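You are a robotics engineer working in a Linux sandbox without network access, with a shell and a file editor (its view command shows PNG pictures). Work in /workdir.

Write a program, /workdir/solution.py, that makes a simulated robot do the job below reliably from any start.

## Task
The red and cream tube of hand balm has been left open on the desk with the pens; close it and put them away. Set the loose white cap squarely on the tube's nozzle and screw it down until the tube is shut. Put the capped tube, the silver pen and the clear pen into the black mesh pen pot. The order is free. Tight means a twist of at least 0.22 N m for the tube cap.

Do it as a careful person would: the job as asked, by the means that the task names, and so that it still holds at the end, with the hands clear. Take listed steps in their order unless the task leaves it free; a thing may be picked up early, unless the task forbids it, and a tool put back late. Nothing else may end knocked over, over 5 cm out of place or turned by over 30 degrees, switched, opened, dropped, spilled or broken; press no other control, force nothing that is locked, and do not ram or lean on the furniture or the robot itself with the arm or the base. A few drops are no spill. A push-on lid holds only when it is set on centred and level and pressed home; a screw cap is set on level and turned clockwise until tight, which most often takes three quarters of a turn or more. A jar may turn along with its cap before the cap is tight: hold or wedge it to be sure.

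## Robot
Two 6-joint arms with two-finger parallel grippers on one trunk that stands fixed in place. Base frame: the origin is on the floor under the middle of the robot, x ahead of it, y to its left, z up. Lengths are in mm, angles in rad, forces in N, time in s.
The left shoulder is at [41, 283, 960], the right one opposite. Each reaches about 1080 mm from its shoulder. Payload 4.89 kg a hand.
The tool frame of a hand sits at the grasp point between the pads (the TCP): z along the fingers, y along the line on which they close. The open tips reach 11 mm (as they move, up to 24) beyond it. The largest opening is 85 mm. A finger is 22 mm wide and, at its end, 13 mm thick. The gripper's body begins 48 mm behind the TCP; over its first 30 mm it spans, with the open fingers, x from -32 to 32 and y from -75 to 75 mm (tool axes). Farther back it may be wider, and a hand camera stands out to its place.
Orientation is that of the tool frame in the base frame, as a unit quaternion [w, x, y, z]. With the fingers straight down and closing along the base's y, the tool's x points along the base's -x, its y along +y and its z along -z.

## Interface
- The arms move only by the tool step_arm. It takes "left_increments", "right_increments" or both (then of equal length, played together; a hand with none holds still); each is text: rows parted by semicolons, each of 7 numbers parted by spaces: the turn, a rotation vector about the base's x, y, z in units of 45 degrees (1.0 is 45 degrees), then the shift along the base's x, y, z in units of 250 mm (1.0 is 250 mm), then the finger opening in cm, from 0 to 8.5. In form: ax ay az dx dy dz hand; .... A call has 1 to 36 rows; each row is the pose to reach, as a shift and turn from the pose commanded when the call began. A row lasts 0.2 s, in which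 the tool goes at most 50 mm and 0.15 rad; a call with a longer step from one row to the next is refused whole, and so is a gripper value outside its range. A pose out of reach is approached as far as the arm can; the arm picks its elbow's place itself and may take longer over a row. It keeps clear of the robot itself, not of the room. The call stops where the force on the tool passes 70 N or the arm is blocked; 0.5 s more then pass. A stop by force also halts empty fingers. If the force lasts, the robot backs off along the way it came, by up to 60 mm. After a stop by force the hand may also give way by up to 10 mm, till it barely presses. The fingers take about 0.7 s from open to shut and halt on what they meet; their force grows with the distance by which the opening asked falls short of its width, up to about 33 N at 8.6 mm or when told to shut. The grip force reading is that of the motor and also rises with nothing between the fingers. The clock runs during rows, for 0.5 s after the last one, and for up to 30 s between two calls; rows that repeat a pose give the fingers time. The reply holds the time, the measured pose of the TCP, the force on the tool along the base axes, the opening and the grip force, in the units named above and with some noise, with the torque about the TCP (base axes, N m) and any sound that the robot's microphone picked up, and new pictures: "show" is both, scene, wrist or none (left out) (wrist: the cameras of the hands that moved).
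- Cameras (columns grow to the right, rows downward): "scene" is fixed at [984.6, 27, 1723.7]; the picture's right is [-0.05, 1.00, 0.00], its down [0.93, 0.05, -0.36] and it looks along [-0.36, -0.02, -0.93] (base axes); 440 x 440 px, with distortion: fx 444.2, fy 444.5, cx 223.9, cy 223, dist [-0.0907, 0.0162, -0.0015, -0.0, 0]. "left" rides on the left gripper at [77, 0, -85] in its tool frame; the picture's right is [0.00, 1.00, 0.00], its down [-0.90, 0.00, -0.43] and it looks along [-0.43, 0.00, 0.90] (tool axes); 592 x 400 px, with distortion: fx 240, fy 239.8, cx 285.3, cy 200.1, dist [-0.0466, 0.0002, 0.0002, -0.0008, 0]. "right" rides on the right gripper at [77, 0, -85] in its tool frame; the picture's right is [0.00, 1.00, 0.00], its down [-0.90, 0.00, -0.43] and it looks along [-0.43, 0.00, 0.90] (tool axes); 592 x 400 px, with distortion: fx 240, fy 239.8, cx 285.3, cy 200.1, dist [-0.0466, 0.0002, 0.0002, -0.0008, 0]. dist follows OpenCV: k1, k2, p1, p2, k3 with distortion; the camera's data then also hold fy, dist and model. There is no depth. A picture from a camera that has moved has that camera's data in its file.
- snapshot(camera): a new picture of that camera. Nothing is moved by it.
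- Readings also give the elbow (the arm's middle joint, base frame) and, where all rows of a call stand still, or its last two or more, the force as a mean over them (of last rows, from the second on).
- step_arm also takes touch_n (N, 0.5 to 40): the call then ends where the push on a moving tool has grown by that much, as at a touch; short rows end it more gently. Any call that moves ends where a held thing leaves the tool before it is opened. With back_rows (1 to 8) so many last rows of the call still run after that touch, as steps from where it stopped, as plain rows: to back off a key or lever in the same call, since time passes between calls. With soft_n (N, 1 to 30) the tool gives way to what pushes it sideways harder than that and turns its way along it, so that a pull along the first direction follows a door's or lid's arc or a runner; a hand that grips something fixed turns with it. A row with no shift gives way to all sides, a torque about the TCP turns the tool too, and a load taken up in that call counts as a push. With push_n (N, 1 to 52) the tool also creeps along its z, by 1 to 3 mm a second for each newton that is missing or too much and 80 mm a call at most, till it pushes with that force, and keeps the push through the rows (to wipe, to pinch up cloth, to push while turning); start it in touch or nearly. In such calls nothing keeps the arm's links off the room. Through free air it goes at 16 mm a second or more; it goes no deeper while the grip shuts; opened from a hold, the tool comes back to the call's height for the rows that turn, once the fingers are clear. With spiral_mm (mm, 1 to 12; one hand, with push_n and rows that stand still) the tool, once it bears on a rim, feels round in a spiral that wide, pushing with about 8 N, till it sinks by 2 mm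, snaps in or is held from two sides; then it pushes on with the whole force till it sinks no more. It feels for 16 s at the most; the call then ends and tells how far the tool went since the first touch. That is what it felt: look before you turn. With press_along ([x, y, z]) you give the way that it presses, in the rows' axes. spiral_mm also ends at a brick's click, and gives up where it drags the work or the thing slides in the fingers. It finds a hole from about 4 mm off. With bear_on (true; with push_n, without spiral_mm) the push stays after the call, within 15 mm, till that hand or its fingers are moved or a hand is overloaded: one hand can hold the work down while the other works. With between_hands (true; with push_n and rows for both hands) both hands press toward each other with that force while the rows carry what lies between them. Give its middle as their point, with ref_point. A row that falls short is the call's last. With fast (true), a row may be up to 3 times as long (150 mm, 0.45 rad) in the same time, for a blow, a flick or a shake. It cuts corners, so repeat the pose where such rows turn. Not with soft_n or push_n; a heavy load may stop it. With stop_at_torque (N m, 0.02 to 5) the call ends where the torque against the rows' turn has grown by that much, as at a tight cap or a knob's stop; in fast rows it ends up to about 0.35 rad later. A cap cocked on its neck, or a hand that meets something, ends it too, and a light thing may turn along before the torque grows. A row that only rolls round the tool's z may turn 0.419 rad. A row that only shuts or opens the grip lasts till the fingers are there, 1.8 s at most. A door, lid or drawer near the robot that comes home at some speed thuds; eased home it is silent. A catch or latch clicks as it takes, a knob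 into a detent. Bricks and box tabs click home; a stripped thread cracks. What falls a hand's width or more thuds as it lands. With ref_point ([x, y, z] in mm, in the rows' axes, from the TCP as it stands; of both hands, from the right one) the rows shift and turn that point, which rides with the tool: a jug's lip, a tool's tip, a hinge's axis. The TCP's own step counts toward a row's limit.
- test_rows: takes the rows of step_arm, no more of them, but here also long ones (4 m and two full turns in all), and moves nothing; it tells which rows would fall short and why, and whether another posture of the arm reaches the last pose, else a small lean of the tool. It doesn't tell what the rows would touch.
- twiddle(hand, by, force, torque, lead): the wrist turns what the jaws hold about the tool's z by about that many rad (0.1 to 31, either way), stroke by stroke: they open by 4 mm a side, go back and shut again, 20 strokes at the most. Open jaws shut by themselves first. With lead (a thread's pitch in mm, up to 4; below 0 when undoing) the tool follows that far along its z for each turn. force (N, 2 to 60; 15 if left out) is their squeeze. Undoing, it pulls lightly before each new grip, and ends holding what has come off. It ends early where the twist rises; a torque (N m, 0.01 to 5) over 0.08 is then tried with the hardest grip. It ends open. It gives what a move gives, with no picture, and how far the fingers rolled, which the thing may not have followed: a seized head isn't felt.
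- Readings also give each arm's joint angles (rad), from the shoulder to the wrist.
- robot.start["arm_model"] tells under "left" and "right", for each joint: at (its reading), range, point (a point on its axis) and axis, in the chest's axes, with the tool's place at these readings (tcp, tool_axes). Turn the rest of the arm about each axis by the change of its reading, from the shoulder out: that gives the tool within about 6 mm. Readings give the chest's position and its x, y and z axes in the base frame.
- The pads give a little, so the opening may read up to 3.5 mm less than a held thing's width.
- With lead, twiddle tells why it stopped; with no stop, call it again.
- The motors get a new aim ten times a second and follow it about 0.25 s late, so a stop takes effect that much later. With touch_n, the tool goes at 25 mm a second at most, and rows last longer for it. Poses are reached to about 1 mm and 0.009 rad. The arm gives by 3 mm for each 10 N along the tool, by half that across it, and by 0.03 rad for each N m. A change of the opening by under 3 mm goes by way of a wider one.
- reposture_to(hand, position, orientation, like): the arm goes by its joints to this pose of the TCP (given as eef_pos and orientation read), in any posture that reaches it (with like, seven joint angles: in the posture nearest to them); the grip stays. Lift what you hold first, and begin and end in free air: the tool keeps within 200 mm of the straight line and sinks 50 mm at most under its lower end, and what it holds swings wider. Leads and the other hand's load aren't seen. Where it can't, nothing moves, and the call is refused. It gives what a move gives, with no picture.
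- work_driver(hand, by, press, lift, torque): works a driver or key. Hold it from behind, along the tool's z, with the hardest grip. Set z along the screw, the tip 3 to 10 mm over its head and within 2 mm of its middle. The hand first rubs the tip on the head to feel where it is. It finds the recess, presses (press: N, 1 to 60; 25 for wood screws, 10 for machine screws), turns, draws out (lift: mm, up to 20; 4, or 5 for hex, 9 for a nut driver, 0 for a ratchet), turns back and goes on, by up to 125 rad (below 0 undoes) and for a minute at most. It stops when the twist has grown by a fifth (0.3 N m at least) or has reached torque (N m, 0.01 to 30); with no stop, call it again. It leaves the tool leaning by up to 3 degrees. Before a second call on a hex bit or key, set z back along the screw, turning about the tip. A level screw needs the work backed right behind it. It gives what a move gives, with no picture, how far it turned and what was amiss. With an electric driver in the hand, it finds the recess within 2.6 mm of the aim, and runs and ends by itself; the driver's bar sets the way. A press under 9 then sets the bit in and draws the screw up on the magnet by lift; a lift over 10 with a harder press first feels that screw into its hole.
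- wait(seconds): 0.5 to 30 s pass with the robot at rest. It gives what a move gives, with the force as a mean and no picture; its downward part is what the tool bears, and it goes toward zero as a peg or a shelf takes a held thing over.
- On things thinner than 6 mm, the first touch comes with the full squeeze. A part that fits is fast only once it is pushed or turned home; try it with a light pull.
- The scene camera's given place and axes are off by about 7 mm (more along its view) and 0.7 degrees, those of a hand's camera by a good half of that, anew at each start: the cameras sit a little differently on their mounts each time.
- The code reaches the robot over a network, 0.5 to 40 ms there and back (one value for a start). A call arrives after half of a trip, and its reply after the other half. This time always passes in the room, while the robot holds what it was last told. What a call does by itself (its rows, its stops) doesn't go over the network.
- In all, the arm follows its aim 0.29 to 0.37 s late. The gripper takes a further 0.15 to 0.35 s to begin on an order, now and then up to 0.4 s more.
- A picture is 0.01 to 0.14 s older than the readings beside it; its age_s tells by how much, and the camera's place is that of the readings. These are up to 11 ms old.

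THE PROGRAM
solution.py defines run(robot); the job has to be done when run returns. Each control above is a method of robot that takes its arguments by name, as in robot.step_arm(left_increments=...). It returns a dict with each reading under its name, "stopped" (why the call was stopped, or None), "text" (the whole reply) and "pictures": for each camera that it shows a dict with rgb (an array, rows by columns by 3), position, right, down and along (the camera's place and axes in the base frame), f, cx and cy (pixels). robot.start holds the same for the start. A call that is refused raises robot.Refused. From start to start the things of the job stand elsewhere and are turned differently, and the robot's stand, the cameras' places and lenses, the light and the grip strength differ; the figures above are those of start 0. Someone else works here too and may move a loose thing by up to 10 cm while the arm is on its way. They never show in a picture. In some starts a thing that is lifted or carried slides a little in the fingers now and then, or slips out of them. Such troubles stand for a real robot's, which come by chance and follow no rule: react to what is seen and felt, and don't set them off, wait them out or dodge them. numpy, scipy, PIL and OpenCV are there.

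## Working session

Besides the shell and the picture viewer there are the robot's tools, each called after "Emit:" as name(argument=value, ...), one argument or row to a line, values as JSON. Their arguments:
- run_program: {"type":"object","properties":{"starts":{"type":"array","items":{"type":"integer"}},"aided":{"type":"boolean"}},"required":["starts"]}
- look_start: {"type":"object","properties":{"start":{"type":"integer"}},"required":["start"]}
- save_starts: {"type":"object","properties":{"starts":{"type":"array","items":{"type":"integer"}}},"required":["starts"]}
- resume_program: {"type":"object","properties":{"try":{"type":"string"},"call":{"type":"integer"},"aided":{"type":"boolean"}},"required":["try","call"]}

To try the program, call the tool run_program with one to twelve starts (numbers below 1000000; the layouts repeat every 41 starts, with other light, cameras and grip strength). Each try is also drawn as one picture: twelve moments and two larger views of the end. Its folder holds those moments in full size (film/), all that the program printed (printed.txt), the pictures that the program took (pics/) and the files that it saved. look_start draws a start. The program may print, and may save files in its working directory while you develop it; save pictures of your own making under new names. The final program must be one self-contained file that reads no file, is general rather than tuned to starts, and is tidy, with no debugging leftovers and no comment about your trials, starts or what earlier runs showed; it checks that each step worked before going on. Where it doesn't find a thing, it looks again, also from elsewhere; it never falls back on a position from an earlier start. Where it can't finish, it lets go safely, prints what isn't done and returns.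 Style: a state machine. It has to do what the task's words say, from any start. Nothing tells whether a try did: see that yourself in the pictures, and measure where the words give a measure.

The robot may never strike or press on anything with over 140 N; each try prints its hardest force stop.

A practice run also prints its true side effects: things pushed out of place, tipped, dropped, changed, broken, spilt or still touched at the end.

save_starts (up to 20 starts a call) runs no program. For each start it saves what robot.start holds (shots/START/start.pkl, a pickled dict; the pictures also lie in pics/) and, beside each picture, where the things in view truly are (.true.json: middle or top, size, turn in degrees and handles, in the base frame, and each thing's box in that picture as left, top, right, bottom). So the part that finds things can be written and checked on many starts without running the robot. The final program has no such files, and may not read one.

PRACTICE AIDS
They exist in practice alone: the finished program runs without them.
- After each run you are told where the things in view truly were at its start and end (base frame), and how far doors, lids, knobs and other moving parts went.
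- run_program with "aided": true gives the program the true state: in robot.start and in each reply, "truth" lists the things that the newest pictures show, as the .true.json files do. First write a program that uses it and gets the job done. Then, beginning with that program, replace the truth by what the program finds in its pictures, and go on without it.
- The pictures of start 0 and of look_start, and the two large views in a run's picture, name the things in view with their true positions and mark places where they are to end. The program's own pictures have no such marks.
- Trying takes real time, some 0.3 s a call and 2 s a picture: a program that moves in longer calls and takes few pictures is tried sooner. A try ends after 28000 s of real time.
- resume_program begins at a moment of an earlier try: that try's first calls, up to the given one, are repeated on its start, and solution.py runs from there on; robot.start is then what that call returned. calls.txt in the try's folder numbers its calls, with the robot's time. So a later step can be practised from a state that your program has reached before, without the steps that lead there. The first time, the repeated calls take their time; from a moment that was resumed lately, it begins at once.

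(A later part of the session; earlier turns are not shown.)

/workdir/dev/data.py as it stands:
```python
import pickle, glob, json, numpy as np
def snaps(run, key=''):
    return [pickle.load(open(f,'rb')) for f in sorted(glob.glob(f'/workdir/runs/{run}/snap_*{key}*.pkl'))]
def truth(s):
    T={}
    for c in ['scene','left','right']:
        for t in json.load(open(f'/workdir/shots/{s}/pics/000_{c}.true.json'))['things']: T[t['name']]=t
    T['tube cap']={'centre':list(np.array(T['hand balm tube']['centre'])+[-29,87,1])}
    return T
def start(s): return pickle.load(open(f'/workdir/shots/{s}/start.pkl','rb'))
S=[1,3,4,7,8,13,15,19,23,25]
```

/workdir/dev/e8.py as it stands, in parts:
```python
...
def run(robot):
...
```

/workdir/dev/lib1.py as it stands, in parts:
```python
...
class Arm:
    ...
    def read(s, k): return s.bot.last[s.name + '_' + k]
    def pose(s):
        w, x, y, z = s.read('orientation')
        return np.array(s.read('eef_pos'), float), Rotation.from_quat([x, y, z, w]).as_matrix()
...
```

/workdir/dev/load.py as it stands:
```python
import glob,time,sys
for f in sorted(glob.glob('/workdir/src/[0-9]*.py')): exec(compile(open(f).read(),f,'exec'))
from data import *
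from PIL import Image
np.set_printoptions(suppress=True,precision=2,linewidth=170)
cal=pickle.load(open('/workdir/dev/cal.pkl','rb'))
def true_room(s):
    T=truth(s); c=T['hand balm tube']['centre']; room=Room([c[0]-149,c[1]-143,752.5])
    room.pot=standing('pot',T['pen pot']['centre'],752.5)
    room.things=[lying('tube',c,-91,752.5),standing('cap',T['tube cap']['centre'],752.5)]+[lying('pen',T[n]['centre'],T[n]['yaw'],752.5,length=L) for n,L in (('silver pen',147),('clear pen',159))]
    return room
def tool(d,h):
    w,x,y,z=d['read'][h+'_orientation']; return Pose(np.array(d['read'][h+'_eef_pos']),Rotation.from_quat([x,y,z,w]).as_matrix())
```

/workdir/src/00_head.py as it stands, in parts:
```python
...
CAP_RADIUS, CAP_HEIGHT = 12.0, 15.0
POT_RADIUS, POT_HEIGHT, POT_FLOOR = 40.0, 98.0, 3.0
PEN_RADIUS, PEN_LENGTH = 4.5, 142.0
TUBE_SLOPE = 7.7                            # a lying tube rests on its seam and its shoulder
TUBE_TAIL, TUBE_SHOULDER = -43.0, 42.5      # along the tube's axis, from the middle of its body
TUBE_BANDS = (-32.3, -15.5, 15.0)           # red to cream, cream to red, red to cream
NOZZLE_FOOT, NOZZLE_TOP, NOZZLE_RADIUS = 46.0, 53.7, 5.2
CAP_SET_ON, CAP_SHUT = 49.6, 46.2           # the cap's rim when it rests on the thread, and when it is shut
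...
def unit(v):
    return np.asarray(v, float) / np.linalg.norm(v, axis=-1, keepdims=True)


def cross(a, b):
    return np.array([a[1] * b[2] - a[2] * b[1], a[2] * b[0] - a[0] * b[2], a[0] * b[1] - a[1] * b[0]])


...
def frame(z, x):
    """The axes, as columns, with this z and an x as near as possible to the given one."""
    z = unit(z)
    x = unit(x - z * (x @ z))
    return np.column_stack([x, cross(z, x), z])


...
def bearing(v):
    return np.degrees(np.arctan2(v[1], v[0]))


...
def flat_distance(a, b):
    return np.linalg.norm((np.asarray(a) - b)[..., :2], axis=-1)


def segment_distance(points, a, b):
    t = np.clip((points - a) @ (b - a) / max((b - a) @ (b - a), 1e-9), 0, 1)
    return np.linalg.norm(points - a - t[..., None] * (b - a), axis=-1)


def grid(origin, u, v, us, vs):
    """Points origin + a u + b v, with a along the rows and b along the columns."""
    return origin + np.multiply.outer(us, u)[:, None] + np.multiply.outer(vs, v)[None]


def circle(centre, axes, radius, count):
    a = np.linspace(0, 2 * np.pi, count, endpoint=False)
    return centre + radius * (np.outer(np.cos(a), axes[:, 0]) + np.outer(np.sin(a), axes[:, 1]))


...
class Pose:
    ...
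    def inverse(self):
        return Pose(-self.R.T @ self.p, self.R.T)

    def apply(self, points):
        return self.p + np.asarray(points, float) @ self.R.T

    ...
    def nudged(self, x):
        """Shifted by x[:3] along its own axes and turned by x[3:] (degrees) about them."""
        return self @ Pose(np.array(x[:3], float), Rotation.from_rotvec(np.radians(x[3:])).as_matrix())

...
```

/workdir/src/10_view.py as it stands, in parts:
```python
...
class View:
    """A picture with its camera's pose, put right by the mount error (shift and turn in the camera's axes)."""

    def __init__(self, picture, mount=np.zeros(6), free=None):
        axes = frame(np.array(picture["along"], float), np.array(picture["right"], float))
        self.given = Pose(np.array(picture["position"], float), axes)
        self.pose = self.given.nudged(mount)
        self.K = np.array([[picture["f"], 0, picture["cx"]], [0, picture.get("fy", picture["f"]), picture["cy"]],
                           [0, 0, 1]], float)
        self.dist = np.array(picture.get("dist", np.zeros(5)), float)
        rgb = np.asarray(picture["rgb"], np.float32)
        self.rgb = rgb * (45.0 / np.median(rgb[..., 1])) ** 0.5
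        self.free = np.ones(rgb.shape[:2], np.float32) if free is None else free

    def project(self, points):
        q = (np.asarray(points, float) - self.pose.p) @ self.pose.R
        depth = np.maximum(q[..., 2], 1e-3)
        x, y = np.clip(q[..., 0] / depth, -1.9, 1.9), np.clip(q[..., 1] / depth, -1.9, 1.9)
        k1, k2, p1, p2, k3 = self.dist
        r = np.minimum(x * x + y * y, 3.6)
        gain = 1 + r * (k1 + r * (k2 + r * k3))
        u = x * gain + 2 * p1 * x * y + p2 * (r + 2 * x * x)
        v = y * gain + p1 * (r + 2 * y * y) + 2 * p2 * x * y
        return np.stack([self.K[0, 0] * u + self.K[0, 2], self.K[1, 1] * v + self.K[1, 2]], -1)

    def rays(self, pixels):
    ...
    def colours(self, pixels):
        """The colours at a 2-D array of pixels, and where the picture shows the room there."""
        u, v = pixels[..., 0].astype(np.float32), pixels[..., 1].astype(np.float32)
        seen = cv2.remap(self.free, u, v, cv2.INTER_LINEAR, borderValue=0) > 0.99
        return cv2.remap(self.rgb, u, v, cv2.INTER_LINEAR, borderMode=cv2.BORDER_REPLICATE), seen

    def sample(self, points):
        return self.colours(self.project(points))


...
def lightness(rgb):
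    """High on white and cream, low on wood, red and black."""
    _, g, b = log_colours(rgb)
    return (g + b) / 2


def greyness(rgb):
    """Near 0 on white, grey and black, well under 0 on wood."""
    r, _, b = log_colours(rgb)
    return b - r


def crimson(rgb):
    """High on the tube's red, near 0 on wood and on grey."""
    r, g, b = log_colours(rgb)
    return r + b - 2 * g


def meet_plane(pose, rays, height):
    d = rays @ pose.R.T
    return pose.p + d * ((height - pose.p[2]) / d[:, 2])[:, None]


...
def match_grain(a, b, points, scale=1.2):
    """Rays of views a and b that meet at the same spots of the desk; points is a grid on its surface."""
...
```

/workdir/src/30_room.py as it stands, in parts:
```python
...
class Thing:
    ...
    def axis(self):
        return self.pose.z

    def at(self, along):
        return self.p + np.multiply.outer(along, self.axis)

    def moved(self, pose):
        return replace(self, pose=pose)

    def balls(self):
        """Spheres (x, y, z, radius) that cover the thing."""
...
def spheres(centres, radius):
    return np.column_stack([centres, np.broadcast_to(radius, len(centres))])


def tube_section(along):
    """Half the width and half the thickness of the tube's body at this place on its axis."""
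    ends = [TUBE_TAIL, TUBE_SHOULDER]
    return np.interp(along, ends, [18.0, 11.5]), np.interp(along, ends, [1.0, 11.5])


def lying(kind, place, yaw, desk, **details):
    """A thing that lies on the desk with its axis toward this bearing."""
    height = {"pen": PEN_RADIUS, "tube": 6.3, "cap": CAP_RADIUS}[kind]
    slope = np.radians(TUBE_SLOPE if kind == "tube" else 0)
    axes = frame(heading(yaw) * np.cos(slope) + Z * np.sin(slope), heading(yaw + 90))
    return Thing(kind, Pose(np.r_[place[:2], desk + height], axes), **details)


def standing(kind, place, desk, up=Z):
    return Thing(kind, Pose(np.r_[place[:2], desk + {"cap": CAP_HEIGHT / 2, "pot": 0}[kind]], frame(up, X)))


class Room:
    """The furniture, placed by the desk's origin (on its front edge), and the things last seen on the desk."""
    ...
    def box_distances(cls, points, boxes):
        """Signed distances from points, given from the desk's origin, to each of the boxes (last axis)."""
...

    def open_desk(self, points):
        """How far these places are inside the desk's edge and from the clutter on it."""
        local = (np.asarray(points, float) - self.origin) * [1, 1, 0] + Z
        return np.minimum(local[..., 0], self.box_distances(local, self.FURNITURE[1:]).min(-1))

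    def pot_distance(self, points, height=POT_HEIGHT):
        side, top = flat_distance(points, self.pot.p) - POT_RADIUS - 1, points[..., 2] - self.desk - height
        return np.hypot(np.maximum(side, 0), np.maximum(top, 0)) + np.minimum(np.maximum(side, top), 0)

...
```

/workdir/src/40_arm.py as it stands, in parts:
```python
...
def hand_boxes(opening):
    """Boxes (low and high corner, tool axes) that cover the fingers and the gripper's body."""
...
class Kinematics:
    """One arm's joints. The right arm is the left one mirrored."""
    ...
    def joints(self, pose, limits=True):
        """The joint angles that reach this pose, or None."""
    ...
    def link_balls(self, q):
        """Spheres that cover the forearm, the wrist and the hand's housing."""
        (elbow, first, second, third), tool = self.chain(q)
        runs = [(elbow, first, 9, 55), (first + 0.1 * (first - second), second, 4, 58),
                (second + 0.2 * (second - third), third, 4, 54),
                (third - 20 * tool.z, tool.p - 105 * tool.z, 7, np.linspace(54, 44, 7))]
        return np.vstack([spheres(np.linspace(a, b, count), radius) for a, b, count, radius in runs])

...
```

```bash
cd /workdir && python3 - <<'EOF'
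p='/workdir/src/10_view.py'
s=open(p).read()
s=s.replace('''    def __init__(self, picture, mount=np.zeros(6), free=None):''','''    def __init__(self, picture, mount=np.zeros(6)):''')
s=s.replace('''        self.free = np.ones(rgb.shape[:2], np.float32) if free is None else free
''','''        self.free = np.ones(rgb.shape[:2], np.float32)

    def hide(self, solids, balls):
        """Mark what the robot covers: convex solids, given by their corners, and spheres."""
        for corners in solids:
            if ((corners - self.pose.p) @ self.pose.z > 10).all():
                cv2.fillConvexPoly(self.free, cv2.convexHull(np.int32(np.round(self.project(corners)))), 0)
        for *centre, radius in balls:
            sight = centre - self.pose.p
            if sight @ self.pose.z > radius + 10:
                rim = circle(centre, frame(sight, self.pose.R[:, 0]), radius, 12)
                cv2.fillConvexPoly(self.free, cv2.convexHull(np.int32(self.project(rim))), 0)
''')
s=s.rstrip('\n')+'''


def align_scene(scene, views, centre):
    """The scene camera's mount error, from the desk's grain as the calibrated hand views show it."""
    mount, spread = np.zeros(6), np.array([7, 7, 12, 0.7, 0.7, 0.7])
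    points = grid(centre, X, Y, np.arange(-190, 220.0, 1.6), np.arange(-330, 330.0, 1.6))
    for softness in (3.0, 1.0, 0.7):
        pairs = [(view, *match_grain(scene, view, points, scale=1.6)) for view in views]
        rays = np.vstack([a for _, a, _ in pairs])
        spots = np.vstack([meet_plane(view.pose, b, centre[2]) for view, _, b in pairs])

        def misfit(x):
            return np.r_[(meet_plane(scene.given.nudged(x), rays, centre[2]) - spots)[:, :2].ravel(), x / spread]

        mount = least_squares(misfit, mount, loss="cauchy", f_scale=softness, x_scale=spread, max_nfev=25).x
        scene.pose = scene.given.nudged(mount)
    return mount


'''
open(p,'w').write(s)
EOF
cat > src/50_find.py <<'EOF'
# ---------------------------------------------------------------------------------------------------- finding

class Map:
    """A square of a picture, laid flat at some height and seen from above; rows run along x, columns along y."""

    def __init__(self, view, centre, half, step):
        self.step = step
        span = np.arange(-round(half / step), round(half / step) + 1) * step
        self.points = grid(np.array(centre, float), X, Y, span, span)
        self.rgb, self.seen = view.sample(self.points)

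    def mean(self, values, along, across):
        """The mean over boxes of this size, which lie along the columns."""
        return cv2.blur(values, (self.cells(along), self.cells(across)))

    def cells(self, length):
        return 2 * int(length / self.step / 2) + 1

    def ahead(self, values, along=0.0, across=0.0):
        return np.roll(values, (-round(across / self.step), -round(along / self.step)), (0, 1))

    def disc(self, diameter):
        return cv2.getStructuringElement(cv2.MORPH_ELLIPSE, (self.cells(diameter),) * 2)

    def sweep(self, layers, allowed, response, yaws):
        """The best score, place and bearing of a pattern that `response` looks for along the columns."""
        size, best = self.seen.shape, (-np.inf, None, None)
        stack = np.dstack([allowed, *layers]).astype(np.float32)
        for yaw in yaws:
            warp = cv2.getRotationMatrix2D(((size[0] - 1) / 2,) * 2, 90 - yaw, 1)
            inside, *turned_layers = cv2.split(cv2.warpAffine(stack, warp, size))
            score = np.where(inside > 0.5, response(*turned_layers), -np.inf)
            row, column = np.unravel_index(score.argmax(), size)
            if score[row, column] > best[0]:
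                v, u = cv2.invertAffineTransform(warp) @ [column, row, 1]
                best = (float(score[row, column]), self.points[0, 0] + self.step * np.array([u, v, 0]), yaw)
        return best


def find_desk(views, height):
    """The desk's origin: the shift of the furniture model that best explains where bare wood is seen."""
    step, slack, votes = 3.0, 66, 0.0
    points = grid(np.array([0, 0, height]), X, Y, np.arange(450, 1250, step), np.arange(-650, 650, step))
    for view in views:
        rgb, seen = view.sample(points)
        grey = greyness(rgb)
        wood = np.percentile(grey[seen & (np.abs(points[..., 1]) < 200) & (points[..., 0] > 750)], 30)
        votes = votes + seen * np.clip((wood + 0.3 - grey) / 0.15, -1, 1)
    model = grid(Z, X, Y, np.arange(-60, 400, step), np.arange(-450, 450, step))
    bare = (model[..., 0] > 0) & (Room.box_distances(model, Room.FURNITURE[Room.FLAT]).min(-1) > 0)
    match = cv2.matchTemplate(np.float32(votes), np.float32(2.0 * bare - 1), cv2.TM_CCORR)
    row, column = np.unravel_index(match.argmax(), match.shape)
    return points[row, column] - model[0, 0] * [1, 1, 0]


def within(room, top, margin):
    """The places of a map that are on the desk and in front of the shelf."""
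    x, y = np.moveaxis((top.points - room.origin)[..., :2], -1, 0)
    return (x > margin) & (x < 400) & (np.abs(y - 60) < 420)


def spot_tube(view, room, centre, half, step):
    """The lying tube, by its red band between two cream ones."""
    top = Map(view, np.r_[centre[:2], room.desk + 12], half, step)

    def response(light, red):
        front, middle, rear = (top.ahead(top.mean(light, size, 14), at) for at, size in ((28, 20), (0, 22), (-24, 10)))
        beside = np.maximum(*(top.ahead(top.mean(light, 20, 6), 28, side) for side in (-19, 19)))
        band, seam = top.mean(red, 22, 16), top.ahead(top.mean(red, 6, 22), -38)
        cream = np.maximum(*(top.ahead(top.mean(red, 10, 14), at) for at in (28, -24)))
        return np.minimum.reduce([front - middle, rear - middle, 1.5 * (band - cream)]) \
            + 0.3 * np.minimum(front - beside, 1) + 0.5 * np.minimum(seam - cream, 1)

    score, place, yaw = top.sweep([lightness(top.rgb), crimson(top.rgb)], within(room, top, 0) & top.seen,
                                  response, range(0, 360, 8))
    return lying("tube", place, yaw, room.desk, score=score) if score > 0.6 else None


def spot_cap(view, room, centre, half, step, known=()):
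    """The cap: a white patch of its size that isn't part of a known thing."""
    top = Map(view, np.r_[centre[:2], room.desk + 11], half, step)
    white = np.log(top.rgb.min(-1) + 8) * top.seen
    patch = cv2.morphologyEx(white, cv2.MORPH_OPEN, top.disc(13))
    score = cv2.GaussianBlur(patch - cv2.morphologyEx(patch, cv2.MORPH_OPEN, top.disc(44)), (0, 0), 5 / step)
    allowed = within(room, top, 0) & top.seen & (room.open_desk(top.points + 20 * Z) > -60)
    for thing in known:
        for *point, radius in thing.balls():
            allowed &= flat_distance(top.points, point) > radius + 7
    row, column = np.unravel_index(np.where(allowed, score, 0).argmax(), score.shape)
    cap = standing("cap", top.points[row, column], room.desk)
    cap.score = float(score[row, column] * allowed[row, column])
    return cap if cap.score > 0.8 else None


def pen_colour(rgb):
    """How much a colour differs from the wood's as a pen's does: greyer, and often lighter."""
    return greyness(rgb) + 0.25 * lightness(rgb)


def spot_pens(view, room, centre, half, step, known=(), most=2):
    """Pens, as straight grey ridges with wood on both sides; which end is which is left open."""
    top = Map(view, np.r_[centre[:2], room.desk + PEN_RADIUS], half, step)
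    colour, usable, pens = pen_colour(top.rgb), top.seen.copy(), []
    allowed = within(room, top, 0)

    def response(colour, usable):
        line = top.mean(colour, 6, 5)
        ridge = line - np.maximum(top.ahead(line, 0, -9), top.ahead(line, 0, 9))
        return top.mean(np.clip(ridge, -0.1, 0.45) * usable, 130, 0)

    for thing in known:
        for *point, radius in thing.balls():
            usable &= flat_distance(top.points, point) > radius + 2
    for _ in range(most):
        score, place, yaw = top.sweep([colour, usable], allowed, response, range(0, 180, 3))
        if score < 0.16:
            break
        pens.append(lying("pen", place, yaw, room.desk, length=PEN_LENGTH, score=score))
        usable &= segment_distance(top.points, *pens[-1].at([-90, 90])) > 8
    return pens


def spot_pot(view, room, centre, half, step):
    """The pot, by its dark floor and by the dark ring of its rim."""
    floor, rim = (Map(view, np.r_[centre[:2], room.desk + h], half, step) for h in (POT_FLOOR, POT_HEIGHT))
    radius = np.hypot(*np.mgrid[-50:50.1:step, -50:50.1:step])
    score = 0.0
    for top, inner, outer in ((floor, (0, 37), (43, 49)), (rim, (37, 41), (43, 48))):
        red = np.log(top.rgb[..., 0] + 8)
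        wood = np.clip(red - greyness(top.rgb), None, np.median((red - greyness(top.rgb))[top.seen]))
        wood[~top.seen] = np.median(wood[top.seen]) - 0.3
        dark, light = (np.float32((radius >= a) & (radius <= b)) for a, b in (inner, outer))
        score = score + cv2.filter2D(wood, -1, light / light.sum() - dark / dark.sum())
    score = np.where(room.open_desk(floor.points) > 15, score, 0)
    row, column = np.unravel_index(score.argmax(), score.shape)
    pot = standing("pot", floor.points[row, column], room.desk)
    pot.score = float(score[row, column])
    return pot if pot.score > 0.5 else None


EOF
cat >> dev/load.py <<'EOF'
KIN={'left':Kinematics(1),'right':Kinematics(-1)}
def mask(v,read):
    for h,k in KIN.items():
        T=tool({'read':read},h); w=read[h+'_gripper_width']
        v.hide([T.apply(list(itertools.product(*zip(a,b)))) for a,b in hand_boxes(w)],k.link_balls(k.joints(T,limits=False)))
    return v
def view(d,mount=np.zeros(6)): return mask(View(d['pic'],mount),d['read'])
def show(im,name='a'): Image.fromarray(np.clip(im,0,255).astype(np.uint8)).save(f'/workdir/pics/{name}.png')
def tile(ims,cols):
    ims=list(ims); h=max(i.shape[0] for i in ims); w=max(i.shape[1] for i in ims)
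    W=np.zeros((h*((len(ims)+cols-1)//cols),w*cols,3))
    for k,i in enumerate(ims): W[k//cols*h:k//cols*h+i.shape[0],k%cols*w:k%cols*w+i.shape[1]]=i
    return W
EOF
cat > dev/t13.py <<'EOF'
from load import *
for s in range(30):
    R=true_room(s); st=start(s); v=mask(View(st['pictures']['scene']),st); t=time.time()
    o=find_desk([v],750.); room=Room(o); c=o+[200,50,0]
    tube=spot_tube(v,room,c,470,2.); cap=spot_cap(v,room,c,470,2.,[tube]); pens=spot_pens(v,room,c,470,2.,[tube,cap],most=3); pot=spot_pot(v,room,c,470,2.)
    e=lambda a,b: 'None' if a is None else f'{(a.p-b.p-(o-R.origin))[:2].round()} {a.score:.2f}'
    print(s,(o-R.origin)[:2].round(),'tube',e(tube,R.things[0]),round(bearing(tube.axis)),'cap',e(cap,R.things[1]),'pot',e(pot,R.pot),'pens',[e(p,min(R.things[2:],key=lambda q:flat_distance(q.p,p.p))) for p in pens],round(time.time()-t,1))
EOF
cd dev && python3 t13.py
```

```text
0 [7. 1.] tube [-6.  3.] 1.53 -88 cap [210. 232.] 1.39 pot [-2.  2.] 0.80 pens ['[  5. -10.] 0.43', '[ 9. -4.] 0.40', '[111. 352.] 0.22'] 6.4
1 [-11. -18.] tube [-8.  1.] 1.60 -88 cap [ 76. 182.] 1.29 pot [3. 4.] 1.07 pens ['[ 1. -1.] 0.45', '[-1. -7.] 0.45', '[102. 241.] 0.32'] 5.7
2 [14. -9.] tube [5. 0.] 1.37 -96 cap [202. -36.] 1.34 pot [1. 5.] 1.00 pens ['[ -2. -10.] 0.45', '[-9. -4.] 0.44'] 5.9
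3 [ 0. 18.] tube [-8. -7.] 1.65 -88 cap [206. 220.] 1.65 pot [ 0. -2.] 0.93 pens ['[-11.  -9.] 0.45', '[  4. -22.] 0.45', '[131. 170.] 0.19'] 6.7
4 [-1. -7.] tube [-8. -1.] 1.61 -88 cap [208. 226.] 1.64 pot [1. 0.] 1.29 pens ['[  1. -18.] 0.45', '[-5. -4.] 0.40', '[103. 289.] 0.33'] 6.5
5 [ 7. -6.] tube [-6. -3.] 1.47 -88 cap [208. 226.] 1.32 pot [ 1. -1.] 0.77 pens ['[-2. -8.] 0.42', '[10. -9.] 0.41', '[ 78. 328.] 0.29'] 6.5
6 [-1. -8.] tube [-11.   7.] 1.53 -88 cap [208. 242.] 1.47 pot [ 253. -229.] 0.70 pens ['[  2. -10.] 0.43', '[-3.  8.] 0.37', '[101. 364.] 0.29'] 5.8
7 [10.  1.] tube [ 4. -4.] 1.46 -96 cap [206. 224.] 1.43 pot [0. 2.] 1.07 pens ['[-6. -2.] 0.45', '[ -7. -12.] 0.44'] 6.8
8 [18.  6.] tube [ 2. -1.] 1.53 -96 cap [-2.  0.] 1.52 pot [-2.  1.] 0.97 pens ['[ -2. -12.] 0.45', '[  1. -17.] 0.45'] 6.4
9 [  7. -18.] tube [1. 1.] 1.59 -96 cap [-6.  2.] 1.53 pot [-1.  0.] 1.00 pens ['[  1. -12.] 0.45', '[-7. -6.] 0.45'] 6.2
10 [2. 6.] tube [-4. -3.] 1.55 -88 cap [4. 0.] 1.35 pot [1. 1.] 1.07 pens ['[ 2. -2.] 0.45', '[-9. -3.] 0.44'] 5.8
11 [ 9. -3.] tube [ 4. -2.] 1.60 -96 cap [0. 2.] 1.60 pot [0. 2.] 1.05 pens ['[-0. -4.] 0.45', '[ 5. -6.] 0.45'] 6.0
12 [ 4. 10.] tube [-6. -3.] 1.54 -88 cap [212. 228.] 1.47 pot [-1. -1.] 0.86 pens ['[-2. -8.] 0.44', '[ -4. -17.] 0.43', '[ 67. 391.] 0.31'] 5.9
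13 [11.  6.] tube [-2. -3.] 1.55 -96 cap [206. 226.] 1.51 pot [ 1. -2.] 0.83 pens ['[-1. -2.] 0.44', '[ -3. -13.] 0.39', '[ 41. 415.] 0.25'] 5.8
14 [5. 3.] tube [-8. -7.] 1.55 -88 cap [ 0. -6.] 1.51 pot [0. 1.] 1.10 pens ['[-3. -5.] 0.45', '[-14. -12.] 0.44'] 6.0
15 [-2.  8.] tube [-4.  1.] 1.61 -88 cap [212. 230.] 1.51 pot [2. 1.] 0.91 pens ['[  3. -10.] 0.45', '[  1. -11.] 0.45', '[ 99. 287.] 0.30'] 6.0
16 [-6. -1.] tube [ 2. -3.] 1.54 -96 cap [202. 224.] 1.41 pot [0. 2.] 0.93 pens ['[-4. -4.] 0.45', '[-19.  -2.] 0.44', '[ 93. 279.] 0.23'] 5.7
17 [-9.  0.] tube [-6. -3.] 1.54 -88 cap [208. 224.] 1.63 pot [1. 1.] 0.80 pens ['[-2. -5.] 0.44', '[8. 9.] 0.44', '[136. 308.] 0.29'] 6.3
18 [-6. 18.] tube [-8. -1.] 1.59 -88 cap [-2.  0.] 1.38 pot [ 3. -1.] 1.10 pens ['[  2. -12.] 0.45', '[-7.  3.] 0.43', '[141. 199.] 0.23'] 6.3
19 [ -9. -20.] tube [5. 6.] 1.40 -96 cap [ 84. 190.] 1.30 pot [-1.  5.] 0.80 pens ['[-12.   9.] 0.43', '[11.  5.] 0.43'] 5.6
20 [ 6. -2.] tube [-4. -1.] 1.64 -88 cap [4. 0.] 1.43 pot [2. 2.] 0.84 pens ['[  1. -17.] 0.45', '[ 2. -0.] 0.45', '[141. 271.] 0.18'] 5.7
21 [-13.   3.] tube [-6. -1.] 1.71 -88 cap [206. 228.] 1.53 pot [ 4. -2.] 0.82 pens ['[ -1. -14.] 0.45', '[-3. -4.] 0.43', '[134. 187.] 0.28'] 5.8
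22 [-4. -3.] tube [-8. -1.] 1.60 -88 cap [202. 230.] 1.49 pot [0. 0.] 0.85 pens ['[  2. -10.] 0.45', '[-15.   3.] 0.45', '[ 62. 295.] 0.30'] 6.5
23 [-4.  1.] tube [-10.  -3.] 1.61 -88 cap [204.  16.] 1.49 pot [3. 2.] 0.90 pens ['[-12.   0.] 0.45', '[8. 2.] 0.42'] 6.5
24 [-6. -3.] tube [-4. -1.] 1.45 -96 cap [210. 230.] 1.51 pot [1. 2.] 0.87 pens ['[  9. -17.] 0.45', '[0. 0.] 0.43', '[ 88. 394.] 0.31'] 6.3
25 [12. -6.] tube [-10.  -1.] 1.70 -88 cap [206. 228.] 1.41 pot [-6. -3.] 1.04 pens ['[  0. -14.] 0.45', '[-7. -3.] 0.45', '[108. 240.] 0.28'] 5.8
26 [2. 5.] tube [7. 2.] 1.37 -96 cap [0. 4.] 1.41 pot [0. 1.] 1.13 pens ['[-1. -5.] 0.45', '[-2. -4.] 0.45'] 5.7
27 [ 3. 12.] tube [ 6. -6.] 1.48 -96 cap [206. 218.] 1.46 pot [ 2. -1.] 1.08 pens ['[  3. -15.] 0.45', '[-5.  8.] 0.45'] 5.9
28 [ 8. -8.] tube [1. 1.] 1.59 -96 cap [-8.  2.] 1.68 pot [-3. -1.] 1.08 pens ['[-0. -8.] 0.45', '[ 5. -7.] 0.45', '[135. 190.] 0.27'] 5.7
29 [1. 2.] tube [-6. -1.] 1.65 -88 cap [212. 226.] 1.67 pot [0. 3.] 0.88 pens ['[-4. -4.] 0.45', '[-9.  0.] 0.45', '[ 88. 295.] 0.30'] 5.8
```

```bash
cd /workdir && python3 - <<'EOF'
p='/workdir/src/30_room.py'
s=open(p).read()
a=s.index('    def open_desk'); b=s.index('    def pot_distance')
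s=s[:a]+'''    def from_clutter(self, points, higher_than=0.0):
        """How far these places on the desk are from the clutter that stands on it."""
        local = (np.asarray(points, float) - self.origin) * [1, 1, 0] + Z
        return self.box_distances(local, self.FURNITURE[self.FURNITURE[:, 6] > higher_than]).min(-1)

    def from_edge(self, points):
        return np.asarray(points)[..., 0] - self.origin[0]

'''+s[b:]
open(p,'w').write(s)
p='/workdir/src/50_find.py'
s=open(p).read()
a=s.index('def within'); b=s.index('def spot_tube')
s=s[:a]+'''def on_desk(room, top):
    """The places of a map where a loose thing can lie: on the bare desk or on the mouse pad."""
    local = top.points - room.origin
    return top.seen & (local[..., 0] > 0) & (local[..., 0] < 420) & (room.from_clutter(top.points, 5) > 4) \\
        & (local[..., 1] > -380) & (local[..., 1] < 550)


def apart(top, known, gap):
    """The places of a map that are this far from the known things."""
    free = np.ones(top.seen.shape, np.uint8)
    for thing in known:
        for *point, radius in thing.balls():
            row, column = np.round((point - top.points[0, 0])[:2] / top.step).astype(int)
            cv2.circle(free, (int(column), int(row)), round((radius + gap) / top.step), 0, -1)
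    return free > 0


'''+s[b:]
s=s.replace('''within(room, top, 0) & top.seen,
                                  response, range(0, 360, 8))''','''on_desk(room, top), response,
                                  range(0, 360, 8))''')
s=s.replace('''    allowed = within(room, top, 0) & top.seen & (room.open_desk(top.points + 20 * Z) > -60)
    for thing in known:
        for *point, radius in thing.balls():
            allowed &= flat_distance(top.points, point) > radius + 7
''','''    allowed = on_desk(room, top) & apart(top, known, 7)
''')
s=s.replace('''    colour, usable, pens = pen_colour(top.rgb), top.seen.copy(), []
    allowed = within(room, top, 0)
''','''    colour, allowed, pens = pen_colour(top.rgb), on_desk(room, top), []
''')
s=s.replace('''    for thing in known:
        for *point, radius in thing.balls():
            usable &= flat_distance(top.points, point) > radius + 2
    for _ in range(most):
        score, place, yaw = top.sweep([colour, usable], allowed, response, range(0, 180, 3))
''','''    for _ in range(most):
        usable = allowed & apart(top, [*known, *pens], 3)
        score, place, yaw = top.sweep([colour, usable], allowed, response, range(0, 180, 4))
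''')
s=s.replace('''        usable &= segment_distance(top.points, *pens[-1].at([-90, 90])) > 8
''','')
s=s.replace('''    score = np.where(room.open_desk(floor.points) > 15, score, 0)
''','''    score = score * (room.from_clutter(floor.points) > 30) * (room.from_edge(floor.points) > 10)
''')
open(p,'w').write(s)
p='/workdir/src/00_head.py'
s=open(p).read()
s=s.replace("PEN_RADIUS, PEN_LENGTH = 4.5, 142.0","PEN_RADIUS, PEN_LENGTH = 4.5, 153.0")
open(p,'w').write(s)
EOF
cat > src/55_fit.py <<'EOF'
# ---------------------------------------------------------------------------------------------------- measuring
#
# An outline is a list of (points, outward, colour): points in the thing's own axes that should lie on an edge in the
# picture, the way out across that edge, and a measure of colour that falls that way.

def pale(rgb):
    return (rgb[..., 1] + rgb[..., 2]) / 2


def rosy(rgb):
    return rgb[..., 0] + rgb[..., 2] - 2 * rgb[..., 1]


def dark(rgb):
    return -rgb[..., 0]


def ring(height, count):
    outward = circle(np.zeros(3), np.eye(3), 1.0, count)
    return height * Z, outward


def flanks(eye, along, width, depth):
    """Where the sight from the eye grazes elliptic sections at these places on the z axis, and the way out there."""
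    u, v = eye[0] / width, eye[1] / depth
    angles = np.arctan2(v, u) + np.multiply.outer([-1, 1], np.arccos(1 / np.maximum(np.hypot(u, v), 1.001)))
    c, s = np.cos(angles), np.sin(angles)
    points = np.stack([width * c, depth * s, np.broadcast_to(along, c.shape)], -1).reshape(-1, 3)
    return points, unit(np.stack([c / width, s / depth, 0 * c], -1).reshape(-1, 3))


def end_edge(eye, height, radius, facing, count=28):
    """The part of a cylinder's end that is seen against the background; facing is 1 for its top, -1 for its foot."""
    outward = circle(np.zeros(3), np.eye(3), 1.0, count)
    points = radius * outward + height * Z
    shown = (((eye - points) * outward).sum(1) > 0) != (facing * (eye[2] - height) > 0)
    return points[shown], outward[shown] + facing * Z


def cylinder_outline(eye, low, high, radius, colour, count=28):
    return [(*edge, colour) for edge in (flanks(eye, np.linspace(low + 1.5, high - 1.5, 5), radius, radius),
                                         end_edge(eye, low, radius, -1, count), end_edge(eye, high, radius, 1, count))]


def tube_outline(eye, capped):
    tail, (first, second, third), shoulder = TUBE_TAIL, TUBE_BANDS, TUBE_SHOULDER
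    edges = []
    for low, high, colour in ((first, second, pale), (second, third, rosy), (third, shoulder, pale)):
        along = np.arange(low + 2.5, high - 1, 3)
        edges.append((*flanks(eye, along, *tube_section(along)), colour))
    for along, way in ((first, -1), (second, 1), (third, -1)):
        width, depth = tube_section(along)
        outward = circle(np.zeros(3), np.eye(3), 1.0, 24)
        points = outward * [width, depth, 0] + along * Z
        shown = (unit(eye - points) * unit(outward / [width, depth, 1])).sum(1) > 0.45
        edges.append((points[shown], np.tile(way * Z, (shown.sum(), 1)), pale))
    if capped:
        return edges + cylinder_outline(eye, CAP_SHUT, CAP_SHUT + CAP_HEIGHT, CAP_RADIUS, pale)[::2]
    points, outward = end_edge(eye, shoulder, 11.5, 1, 20)
    beside = np.abs(points @ cross(Z, unit(eye * [1, 1, 0]))) > NOZZLE_RADIUS + 1.5
    edges.append((points[beside], outward[beside], pale))
    if abs(unit(eye - NOZZLE_TOP * Z)[2]) < 0.65:
        edges += cylinder_outline(eye, NOZZLE_FOOT + 1, NOZZLE_TOP, NOZZLE_RADIUS, pale, 12)[::2]
    return edges


def outline(thing, eye):
    eye = thing.pose.inverse().apply(eye)
    if thing.kind == "tube":
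        return tube_outline(eye, thing.capped)
    if thing.kind == "cap":
        return cylinder_outline(eye, -CAP_HEIGHT / 2, CAP_HEIGHT / 2, CAP_RADIUS, pale)
    return cylinder_outline(eye, 0.0, POT_HEIGHT, POT_RADIUS, dark, 60)


def seek_edges(thing, view, reach):
    """For each point of the outline that is in view: its normal in the picture, the edge found along that normal
    within reach (mm), the pixel's size there, and how clear the edge is (0 to 1)."""
    found = []
    for local, outward, colour in outline(thing, view.pose.p):
        if not len(local):
            continue
        points, outward = thing.pose.apply(local), outward @ thing.pose.R.T
        sight = points - view.pose.p
        along = np.cross(np.cross(thing.axis, local @ thing.pose.R.T), sight)
        flank = np.abs(outward @ thing.axis) < 1e-6
        across = np.where(flank[:, None], outward, along * np.sign((along * outward).sum(1))[:, None])
        pixels, size = view.project(points), np.linalg.norm(sight, axis=1) / view.K[0, 0]
        normals = unit(view.project(points + 0.1 * unit(across)) - pixels)
        offsets = np.arange(-1, 1.001, 1 / 16) * (reach / size.mean() + 2)
        step = offsets[1] - offsets[0]
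        rgb, seen = view.colours(pixels[:, None] + offsets[:, None] * normals[:, None])
        fall = -ndimage.gaussian_filter1d(colour(rgb), 0.7 / step, axis=1, order=1, mode="nearest") / step
        best = np.argmax((fall * (1 - 0.4 * (offsets / offsets[-1]) ** 2))[:, 1:-1], 1) + 1
        before, peak, after = (fall[np.arange(len(best)), best + k] for k in (-1, 0, 1))
        offset = offsets[best] + step * np.clip(0.5 * (before - after) / np.minimum(before + after - 2 * peak, -1e-6), -1, 1)
        clear = np.clip((peak - 1.5) / 5, 0, 1)
        found.append(np.column_stack([local, normals, pixels + offset[:, None] * normals, size, clear])[seen[:, 16]])
    found = np.vstack(found)
    return found[:, :3], found[:, 3:5], found[:, 5:7], found[:, 7], found[:, 8]


def fit_outline(thing, views, axes, spread, reaches=(6.0, 3.0, 1.5, 1.2)):
    """Move the thing until its outline lies on the edges in the views.

    `spread` tells how far it may be off: shifts along the given axes and turns about them, through its middle.
    The score of the result is the share of its outline that lies on clear edges.
    """
    pivot = Pose(thing.p, axes)
    local, spread, x = pivot.inverse() @ thing.pose, np.array(spread, float), np.zeros(6)
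    for reach in reaches:
        edges = [seek_edges(thing, view, reach) for view in views]
        clear = np.concatenate([edge[4] for edge in edges])
        if len(clear) < 8:
            return replace(thing, score=0.0)

        def gaps(x):
            pose = pivot.nudged(x * spread) @ local
            return np.concatenate([((view.project(pose.apply(points)) - found) * normals).sum(1) * size
                                   for view, (points, normals, found, size, _) in zip(views, edges)])

        x = least_squares(lambda x: np.r_[gaps(x) * clear, x], x, loss="soft_l1", f_scale=reach / 4, max_nfev=15).x
        thing = thing.moved(pivot.nudged(x * spread) @ local)
    return replace(thing, score=float(np.mean(clear * (np.abs(gaps(x)) < 1.0 + 0.4 * edges[0][3].mean()))))


def fit_on_desk(thing, views):
    """As fit_outline, for a thing that can only shift on the desk and turn on it."""
    spin = 10 if thing.kind != "pot" and abs(thing.axis[2]) < 0.5 else 0
    return fit_outline(thing, views, np.eye(3), [10, 10, 0, 0, 0, spin])


def measure_pen(pen, view, room):
    """A pen's line and ends from close by. Its button is at the end with the black clip."""
    step, span = 0.5, np.arange(-125, 125.01, 0.5)
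    for side in (9.0, 3.0):
        across = np.arange(-side - 12, side + 12.01, step)
        rgb, seen = view.sample(grid(pen.p, pen.pose.R[:, 0], pen.axis, across, span))
        colour = pen_colour(rgb)
        line = cv2.blur(colour, (7, 15))
        ridge = np.clip(line - np.maximum(np.roll(line, 18, 0), np.roll(line, -18, 0)), -0.1, None) * seen
        trials = list(itertools.product(np.arange(-side, side + 0.1, 0.5), np.linspace(-side, side, 25) / 100))
        near = np.abs(span) < 65
        rows = [(offset + slope * span[near] - across[0]) / step for offset, slope in trials]
        sums = ndimage.map_coordinates(ridge, [rows, np.broadcast_to(np.flatnonzero(near), np.shape(rows))], order=1)
        offset, slope = trials[int(sums.mean(1).argmax())]
        pen = lying("pen", pen.p + offset * pen.pose.R[:, 0], bearing(pen.axis + slope * pen.pose.R[:, 0]), room.desk)
    across = np.arange(-12, 12.01, step)
    rgb, seen = view.sample(grid(pen.p, pen.pose.R[:, 0], pen.axis, across, span))
    colour, core, seen = pen_colour(rgb), np.abs(across) < 1.6, seen[np.abs(across) < 5].all(0)
    ridge = colour[core].mean(0) - np.minimum(colour[across < -8].mean(0), colour[across > 8].mean(0))
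    level = np.median(ridge[np.abs(span) < 50])
    total = np.r_[0, np.cumsum(np.clip(ridge / max(level, 0.05) - 0.45, -0.45, 0.45) * seen)]
    runs = [(total[n:] - total[:-n], n) for n in range(int(138 / step), int(166 / step))]
    gain, count = max(runs, key=lambda run: run[0].max())
    first = int(gain.argmax())
    ends = slice(first, first + count)
    if first < 8 or first + count > len(span) - 8 or not seen[first - 8:first + count + 8].all():
        return None
    darkest = cv2.blur(lightness(rgb) + 2 * np.clip(level * 0.6 - (colour - np.median(colour[[0, -1]])), 0, None),
                       (9, 3))[np.abs(across) < 6.5, ends].min(0)
    clip = darkest[int(18 / step):int(44 / step)].mean() - darkest[-int(44 / step):-int(18 / step)].mean()
    measure_pen.debug = (rgb[:, max(first - 20, 0):first + count + 20], clip)
    return lying("pen", pen.at(span[ends].mean()), bearing(pen.axis * np.sign(clip)), room.desk,
                 length=count * step, score=float(gain.max() / count / 0.45 * min(level / 0.3, 1)))


EOF
sed -i '/^def ring(height, count):/,/^$/d' src/55_fit.py
cat > dev/t14.py <<'EOF'
from load import *
def overlay(v,th,half=45,scale=4):
    c=v.project(th.p+(49*Z if th.kind=='pot' else 0)); im=cv2.warpAffine(np.clip(v.rgb*(0.6+0.8*v.free[...,None]),0,255),np.array([[scale,0,(half-c[0])*scale],[0,scale,(half-c[1])*scale]]),(int(2*half*scale),)*2,flags=cv2.INTER_CUBIC)
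    for pts,_,col in outline(th,v.pose.p):
        for q in (v.project(th.pose.apply(pts))-c+half)*scale if len(pts) else []: cv2.circle(im,(int(round(q[0])),int(round(q[1]))),1,(0,255,0),-1)
    return im
if __name__=='__main__':
  ims=[]
  for s in S:
    R=true_room(s); room=Room(np.r_[R.origin[:2],cal[s]['h']]); t=time.time()
    v=view(snaps(f'012_start{s}','cap')[0],cal[s]['left']); cap=spot_cap(v,room,R.things[1].p,130,1.,[R.things[0]]); cap2=fit_on_desk(cap,[v]); ims.append(overlay(v,cap2,30,5))
    v=view(snaps(f'012_start{s}','tube')[0],cal[s]['left']); tb=spot_tube(v,room,R.things[0].p,170,1.5); tb2=fit_on_desk(tb,[v]); ims.append(overlay(v,tb2,75,2))
    v=view(snaps(f'012_start{s}','pot')[0],cal[s]['right']); pt=spot_pot(v,room,R.pot.p,170,2); pt2=fit_on_desk(pt,[v]); ims.append(overlay(v,pt2,75,2))
    e=lambda a,b: f'{(a.p-b.p)[:2].round(1)} {a.score:.2f}'
    print(s,'cap',e(cap,R.things[1]),e(cap2,R.things[1]),'tube',e(tb,R.things[0]),e(tb2,R.things[0]),round(bearing(tb2.axis),1),'pot',e(pt,R.pot),e(pt2,R.pot),round(time.time()-t,1))
  show(tile(ims,6))
EOF
cd dev && python3 t14.py
```

```text
Traceback (most recent call last):
  File "/workdir/dev/t14.py", line 11, in <module>
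    v=view(snaps(f'012_start{s}','cap')[0],cal[s]['left']); cap=spot_cap(v,room,R.things[1].p,130,1.,[R.things[0]]); cap2=fit_on_desk(cap,[v]); ims.append(overlay(v,cap2,30,5))
                                                                                                                          ~~~~~~~~~~~^^^^^^^^^
  File "/workdir/src/55_fit.py", line 126, in fit_on_desk
    return fit_outline(thing, views, np.eye(3), [10, 10, 0, 0, 0, spin])
  File "/workdir/src/55_fit.py", line 108, in fit_outline
    edges = [seek_edges(thing, view, reach) for view in views]
             ~~~~~~~~~~^^^^^^^^^^^^^^^^^^^^
  File "/workdir/src/55_fit.py", line 76, in seek_edges
    for local, outward, colour in outline(thing, view.pose.p):
                                  ~~~~~~~^^^^^^^^^^^^^^^^^^^^
  File "/workdir/src/55_fit.py", line 68, in outline
    return cylinder_outline(eye, -CAP_HEIGHT / 2, CAP_HEIGHT / 2, CAP_RADIUS, pale)
  File "/workdir/src/55_fit.py", line 37, in cylinder_outline
    return [(*edge, colour) for edge in (flanks(eye, np.linspace(low + 1.5, high - 1.5, 5), radius, radius),
                                         ~~~~~~^^^^^^^^^^^^^^^^^^^^^^^^^^^^^^^^^^^^^^^^^^^^^^^^^^^^^^^^^^^^
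  File "/workdir/src/55_fit.py", line 24, in flanks
    points = np.stack([width * c, depth * s, np.broadcast_to(along, c.shape)], -1).reshape(-1, 3)
                                             ~~~~~~~~~~~~~~~^^^^^^^^^^^^^^^^
ValueError: operands could not be broadcast together with remapped shapes [original->remapped]: (5,)  and requested shape (2,)
```

View /workdir/pics/a.png

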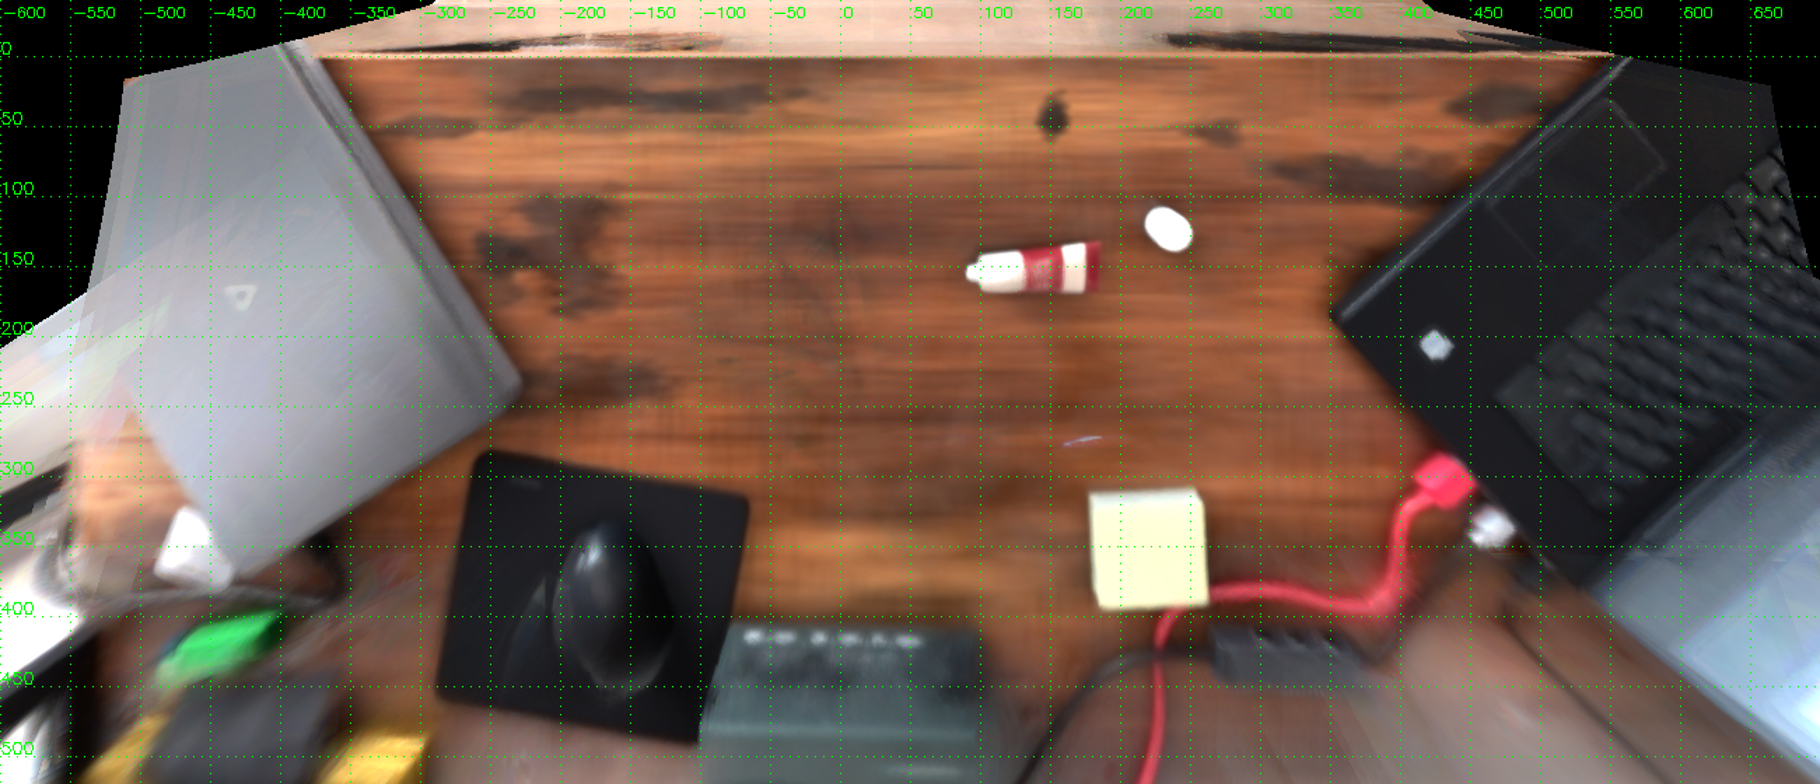

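```bash
cd /workdir && python3 - <<'EOF'
p='/workdir/src/55_fit.py'
s=open(p).read()
s=s.replace('''    u, v = eye[0] / width, eye[1] / depth
''','''    along, width, depth = np.broadcast_arrays(along, width, depth)
    u, v = eye[0] / width, eye[1] / depth
''')
open(p,'w').write(s)
EOF
cd dev && python3 t14.py
```

```text
1 cap [88. 32.] 2.09 [88. 32.] 0.00 tube [-7.3 -4.8] 1.69 [-0.6 -2.8] 0.89 -91.5 pot [-2.  0.] 1.46 [-0.1 -0.7] 0.71 1.0
3 cap [ 66. -32.] 2.09 [ 62.1 -26.8] 0.15 tube [-5.9 -3.2] 1.72 [ 0.7 -1.7] 0.89 -91.6 pot [-4.  0.] 1.12 [1.  0.8] 0.63 0.9
4 cap [65. 32.] 2.16 [62.2 27.3] 0.05 tube [-5.8 -4.7] 1.76 [ 1.4 -2.3] 0.94 -91.6 pot [4. 0.] 0.87 [5.2 0.4] 0.54 0.9
7 cap [55. 26.] 2.12 [56.9 28.2] 0.09 tube [-7.3 -4.8] 1.71 [-0.5 -2.8] 0.92 -91.4 pot [-2.  0.] 1.45 [-0.4 -0.2] 0.88 1.0
8 cap [0. 0.] 2.07 [0.2 0.4] 0.97 tube [-5.9 -3.2] 1.78 [ 0.4 -0.6] 0.92 -91.7 pot [0. 0.] 1.39 [-0.5  0.7] 0.77 0.8
13 cap [73. 31.] 1.98 [73. 31.] 0.00 tube [-7.4 -3.3] 1.74 [-1.1 -1.2] 0.93 -91.5 pot [-2.  0.] 1.44 [-1.1 -0.4] 0.82 0.8
15 cap [  53. -130.] 2.10 [  53.1 -125.7] 0.18 tube [-7.4 -3.3] 1.80 [-1.2 -1.3] 0.93 -91.6 pot [-2.  0.] 1.68 [-1.  -0.4] 0.83 1.0
19 cap [70. 30.] 2.15 [70. 30.] 0.00 tube [-5.8 -4.7] 1.62 [ 0.3 -2.7] 0.94 -91.5 pot [0. 0.] 1.35 [0. 0.] 0.75 1.0
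23 cap [ 91. -38.] 2.18 [ 85.  -37.5] 0.00 tube [-7.4 -3.3] 1.70 [-0.4 -0.7] 0.92 -91.6 pot [4. 0.] 0.85 [4.  0.3] 0.56 1.1
25 cap [81. 36.] 2.25 [81.8 36. ] 0.01 tube [-5.9 -3.2] 1.59 [ 0.6 -0.7] 0.94 -91.5 pot [-2.  2.] 1.34 [4.6 0.7] 0.65 0.9
```

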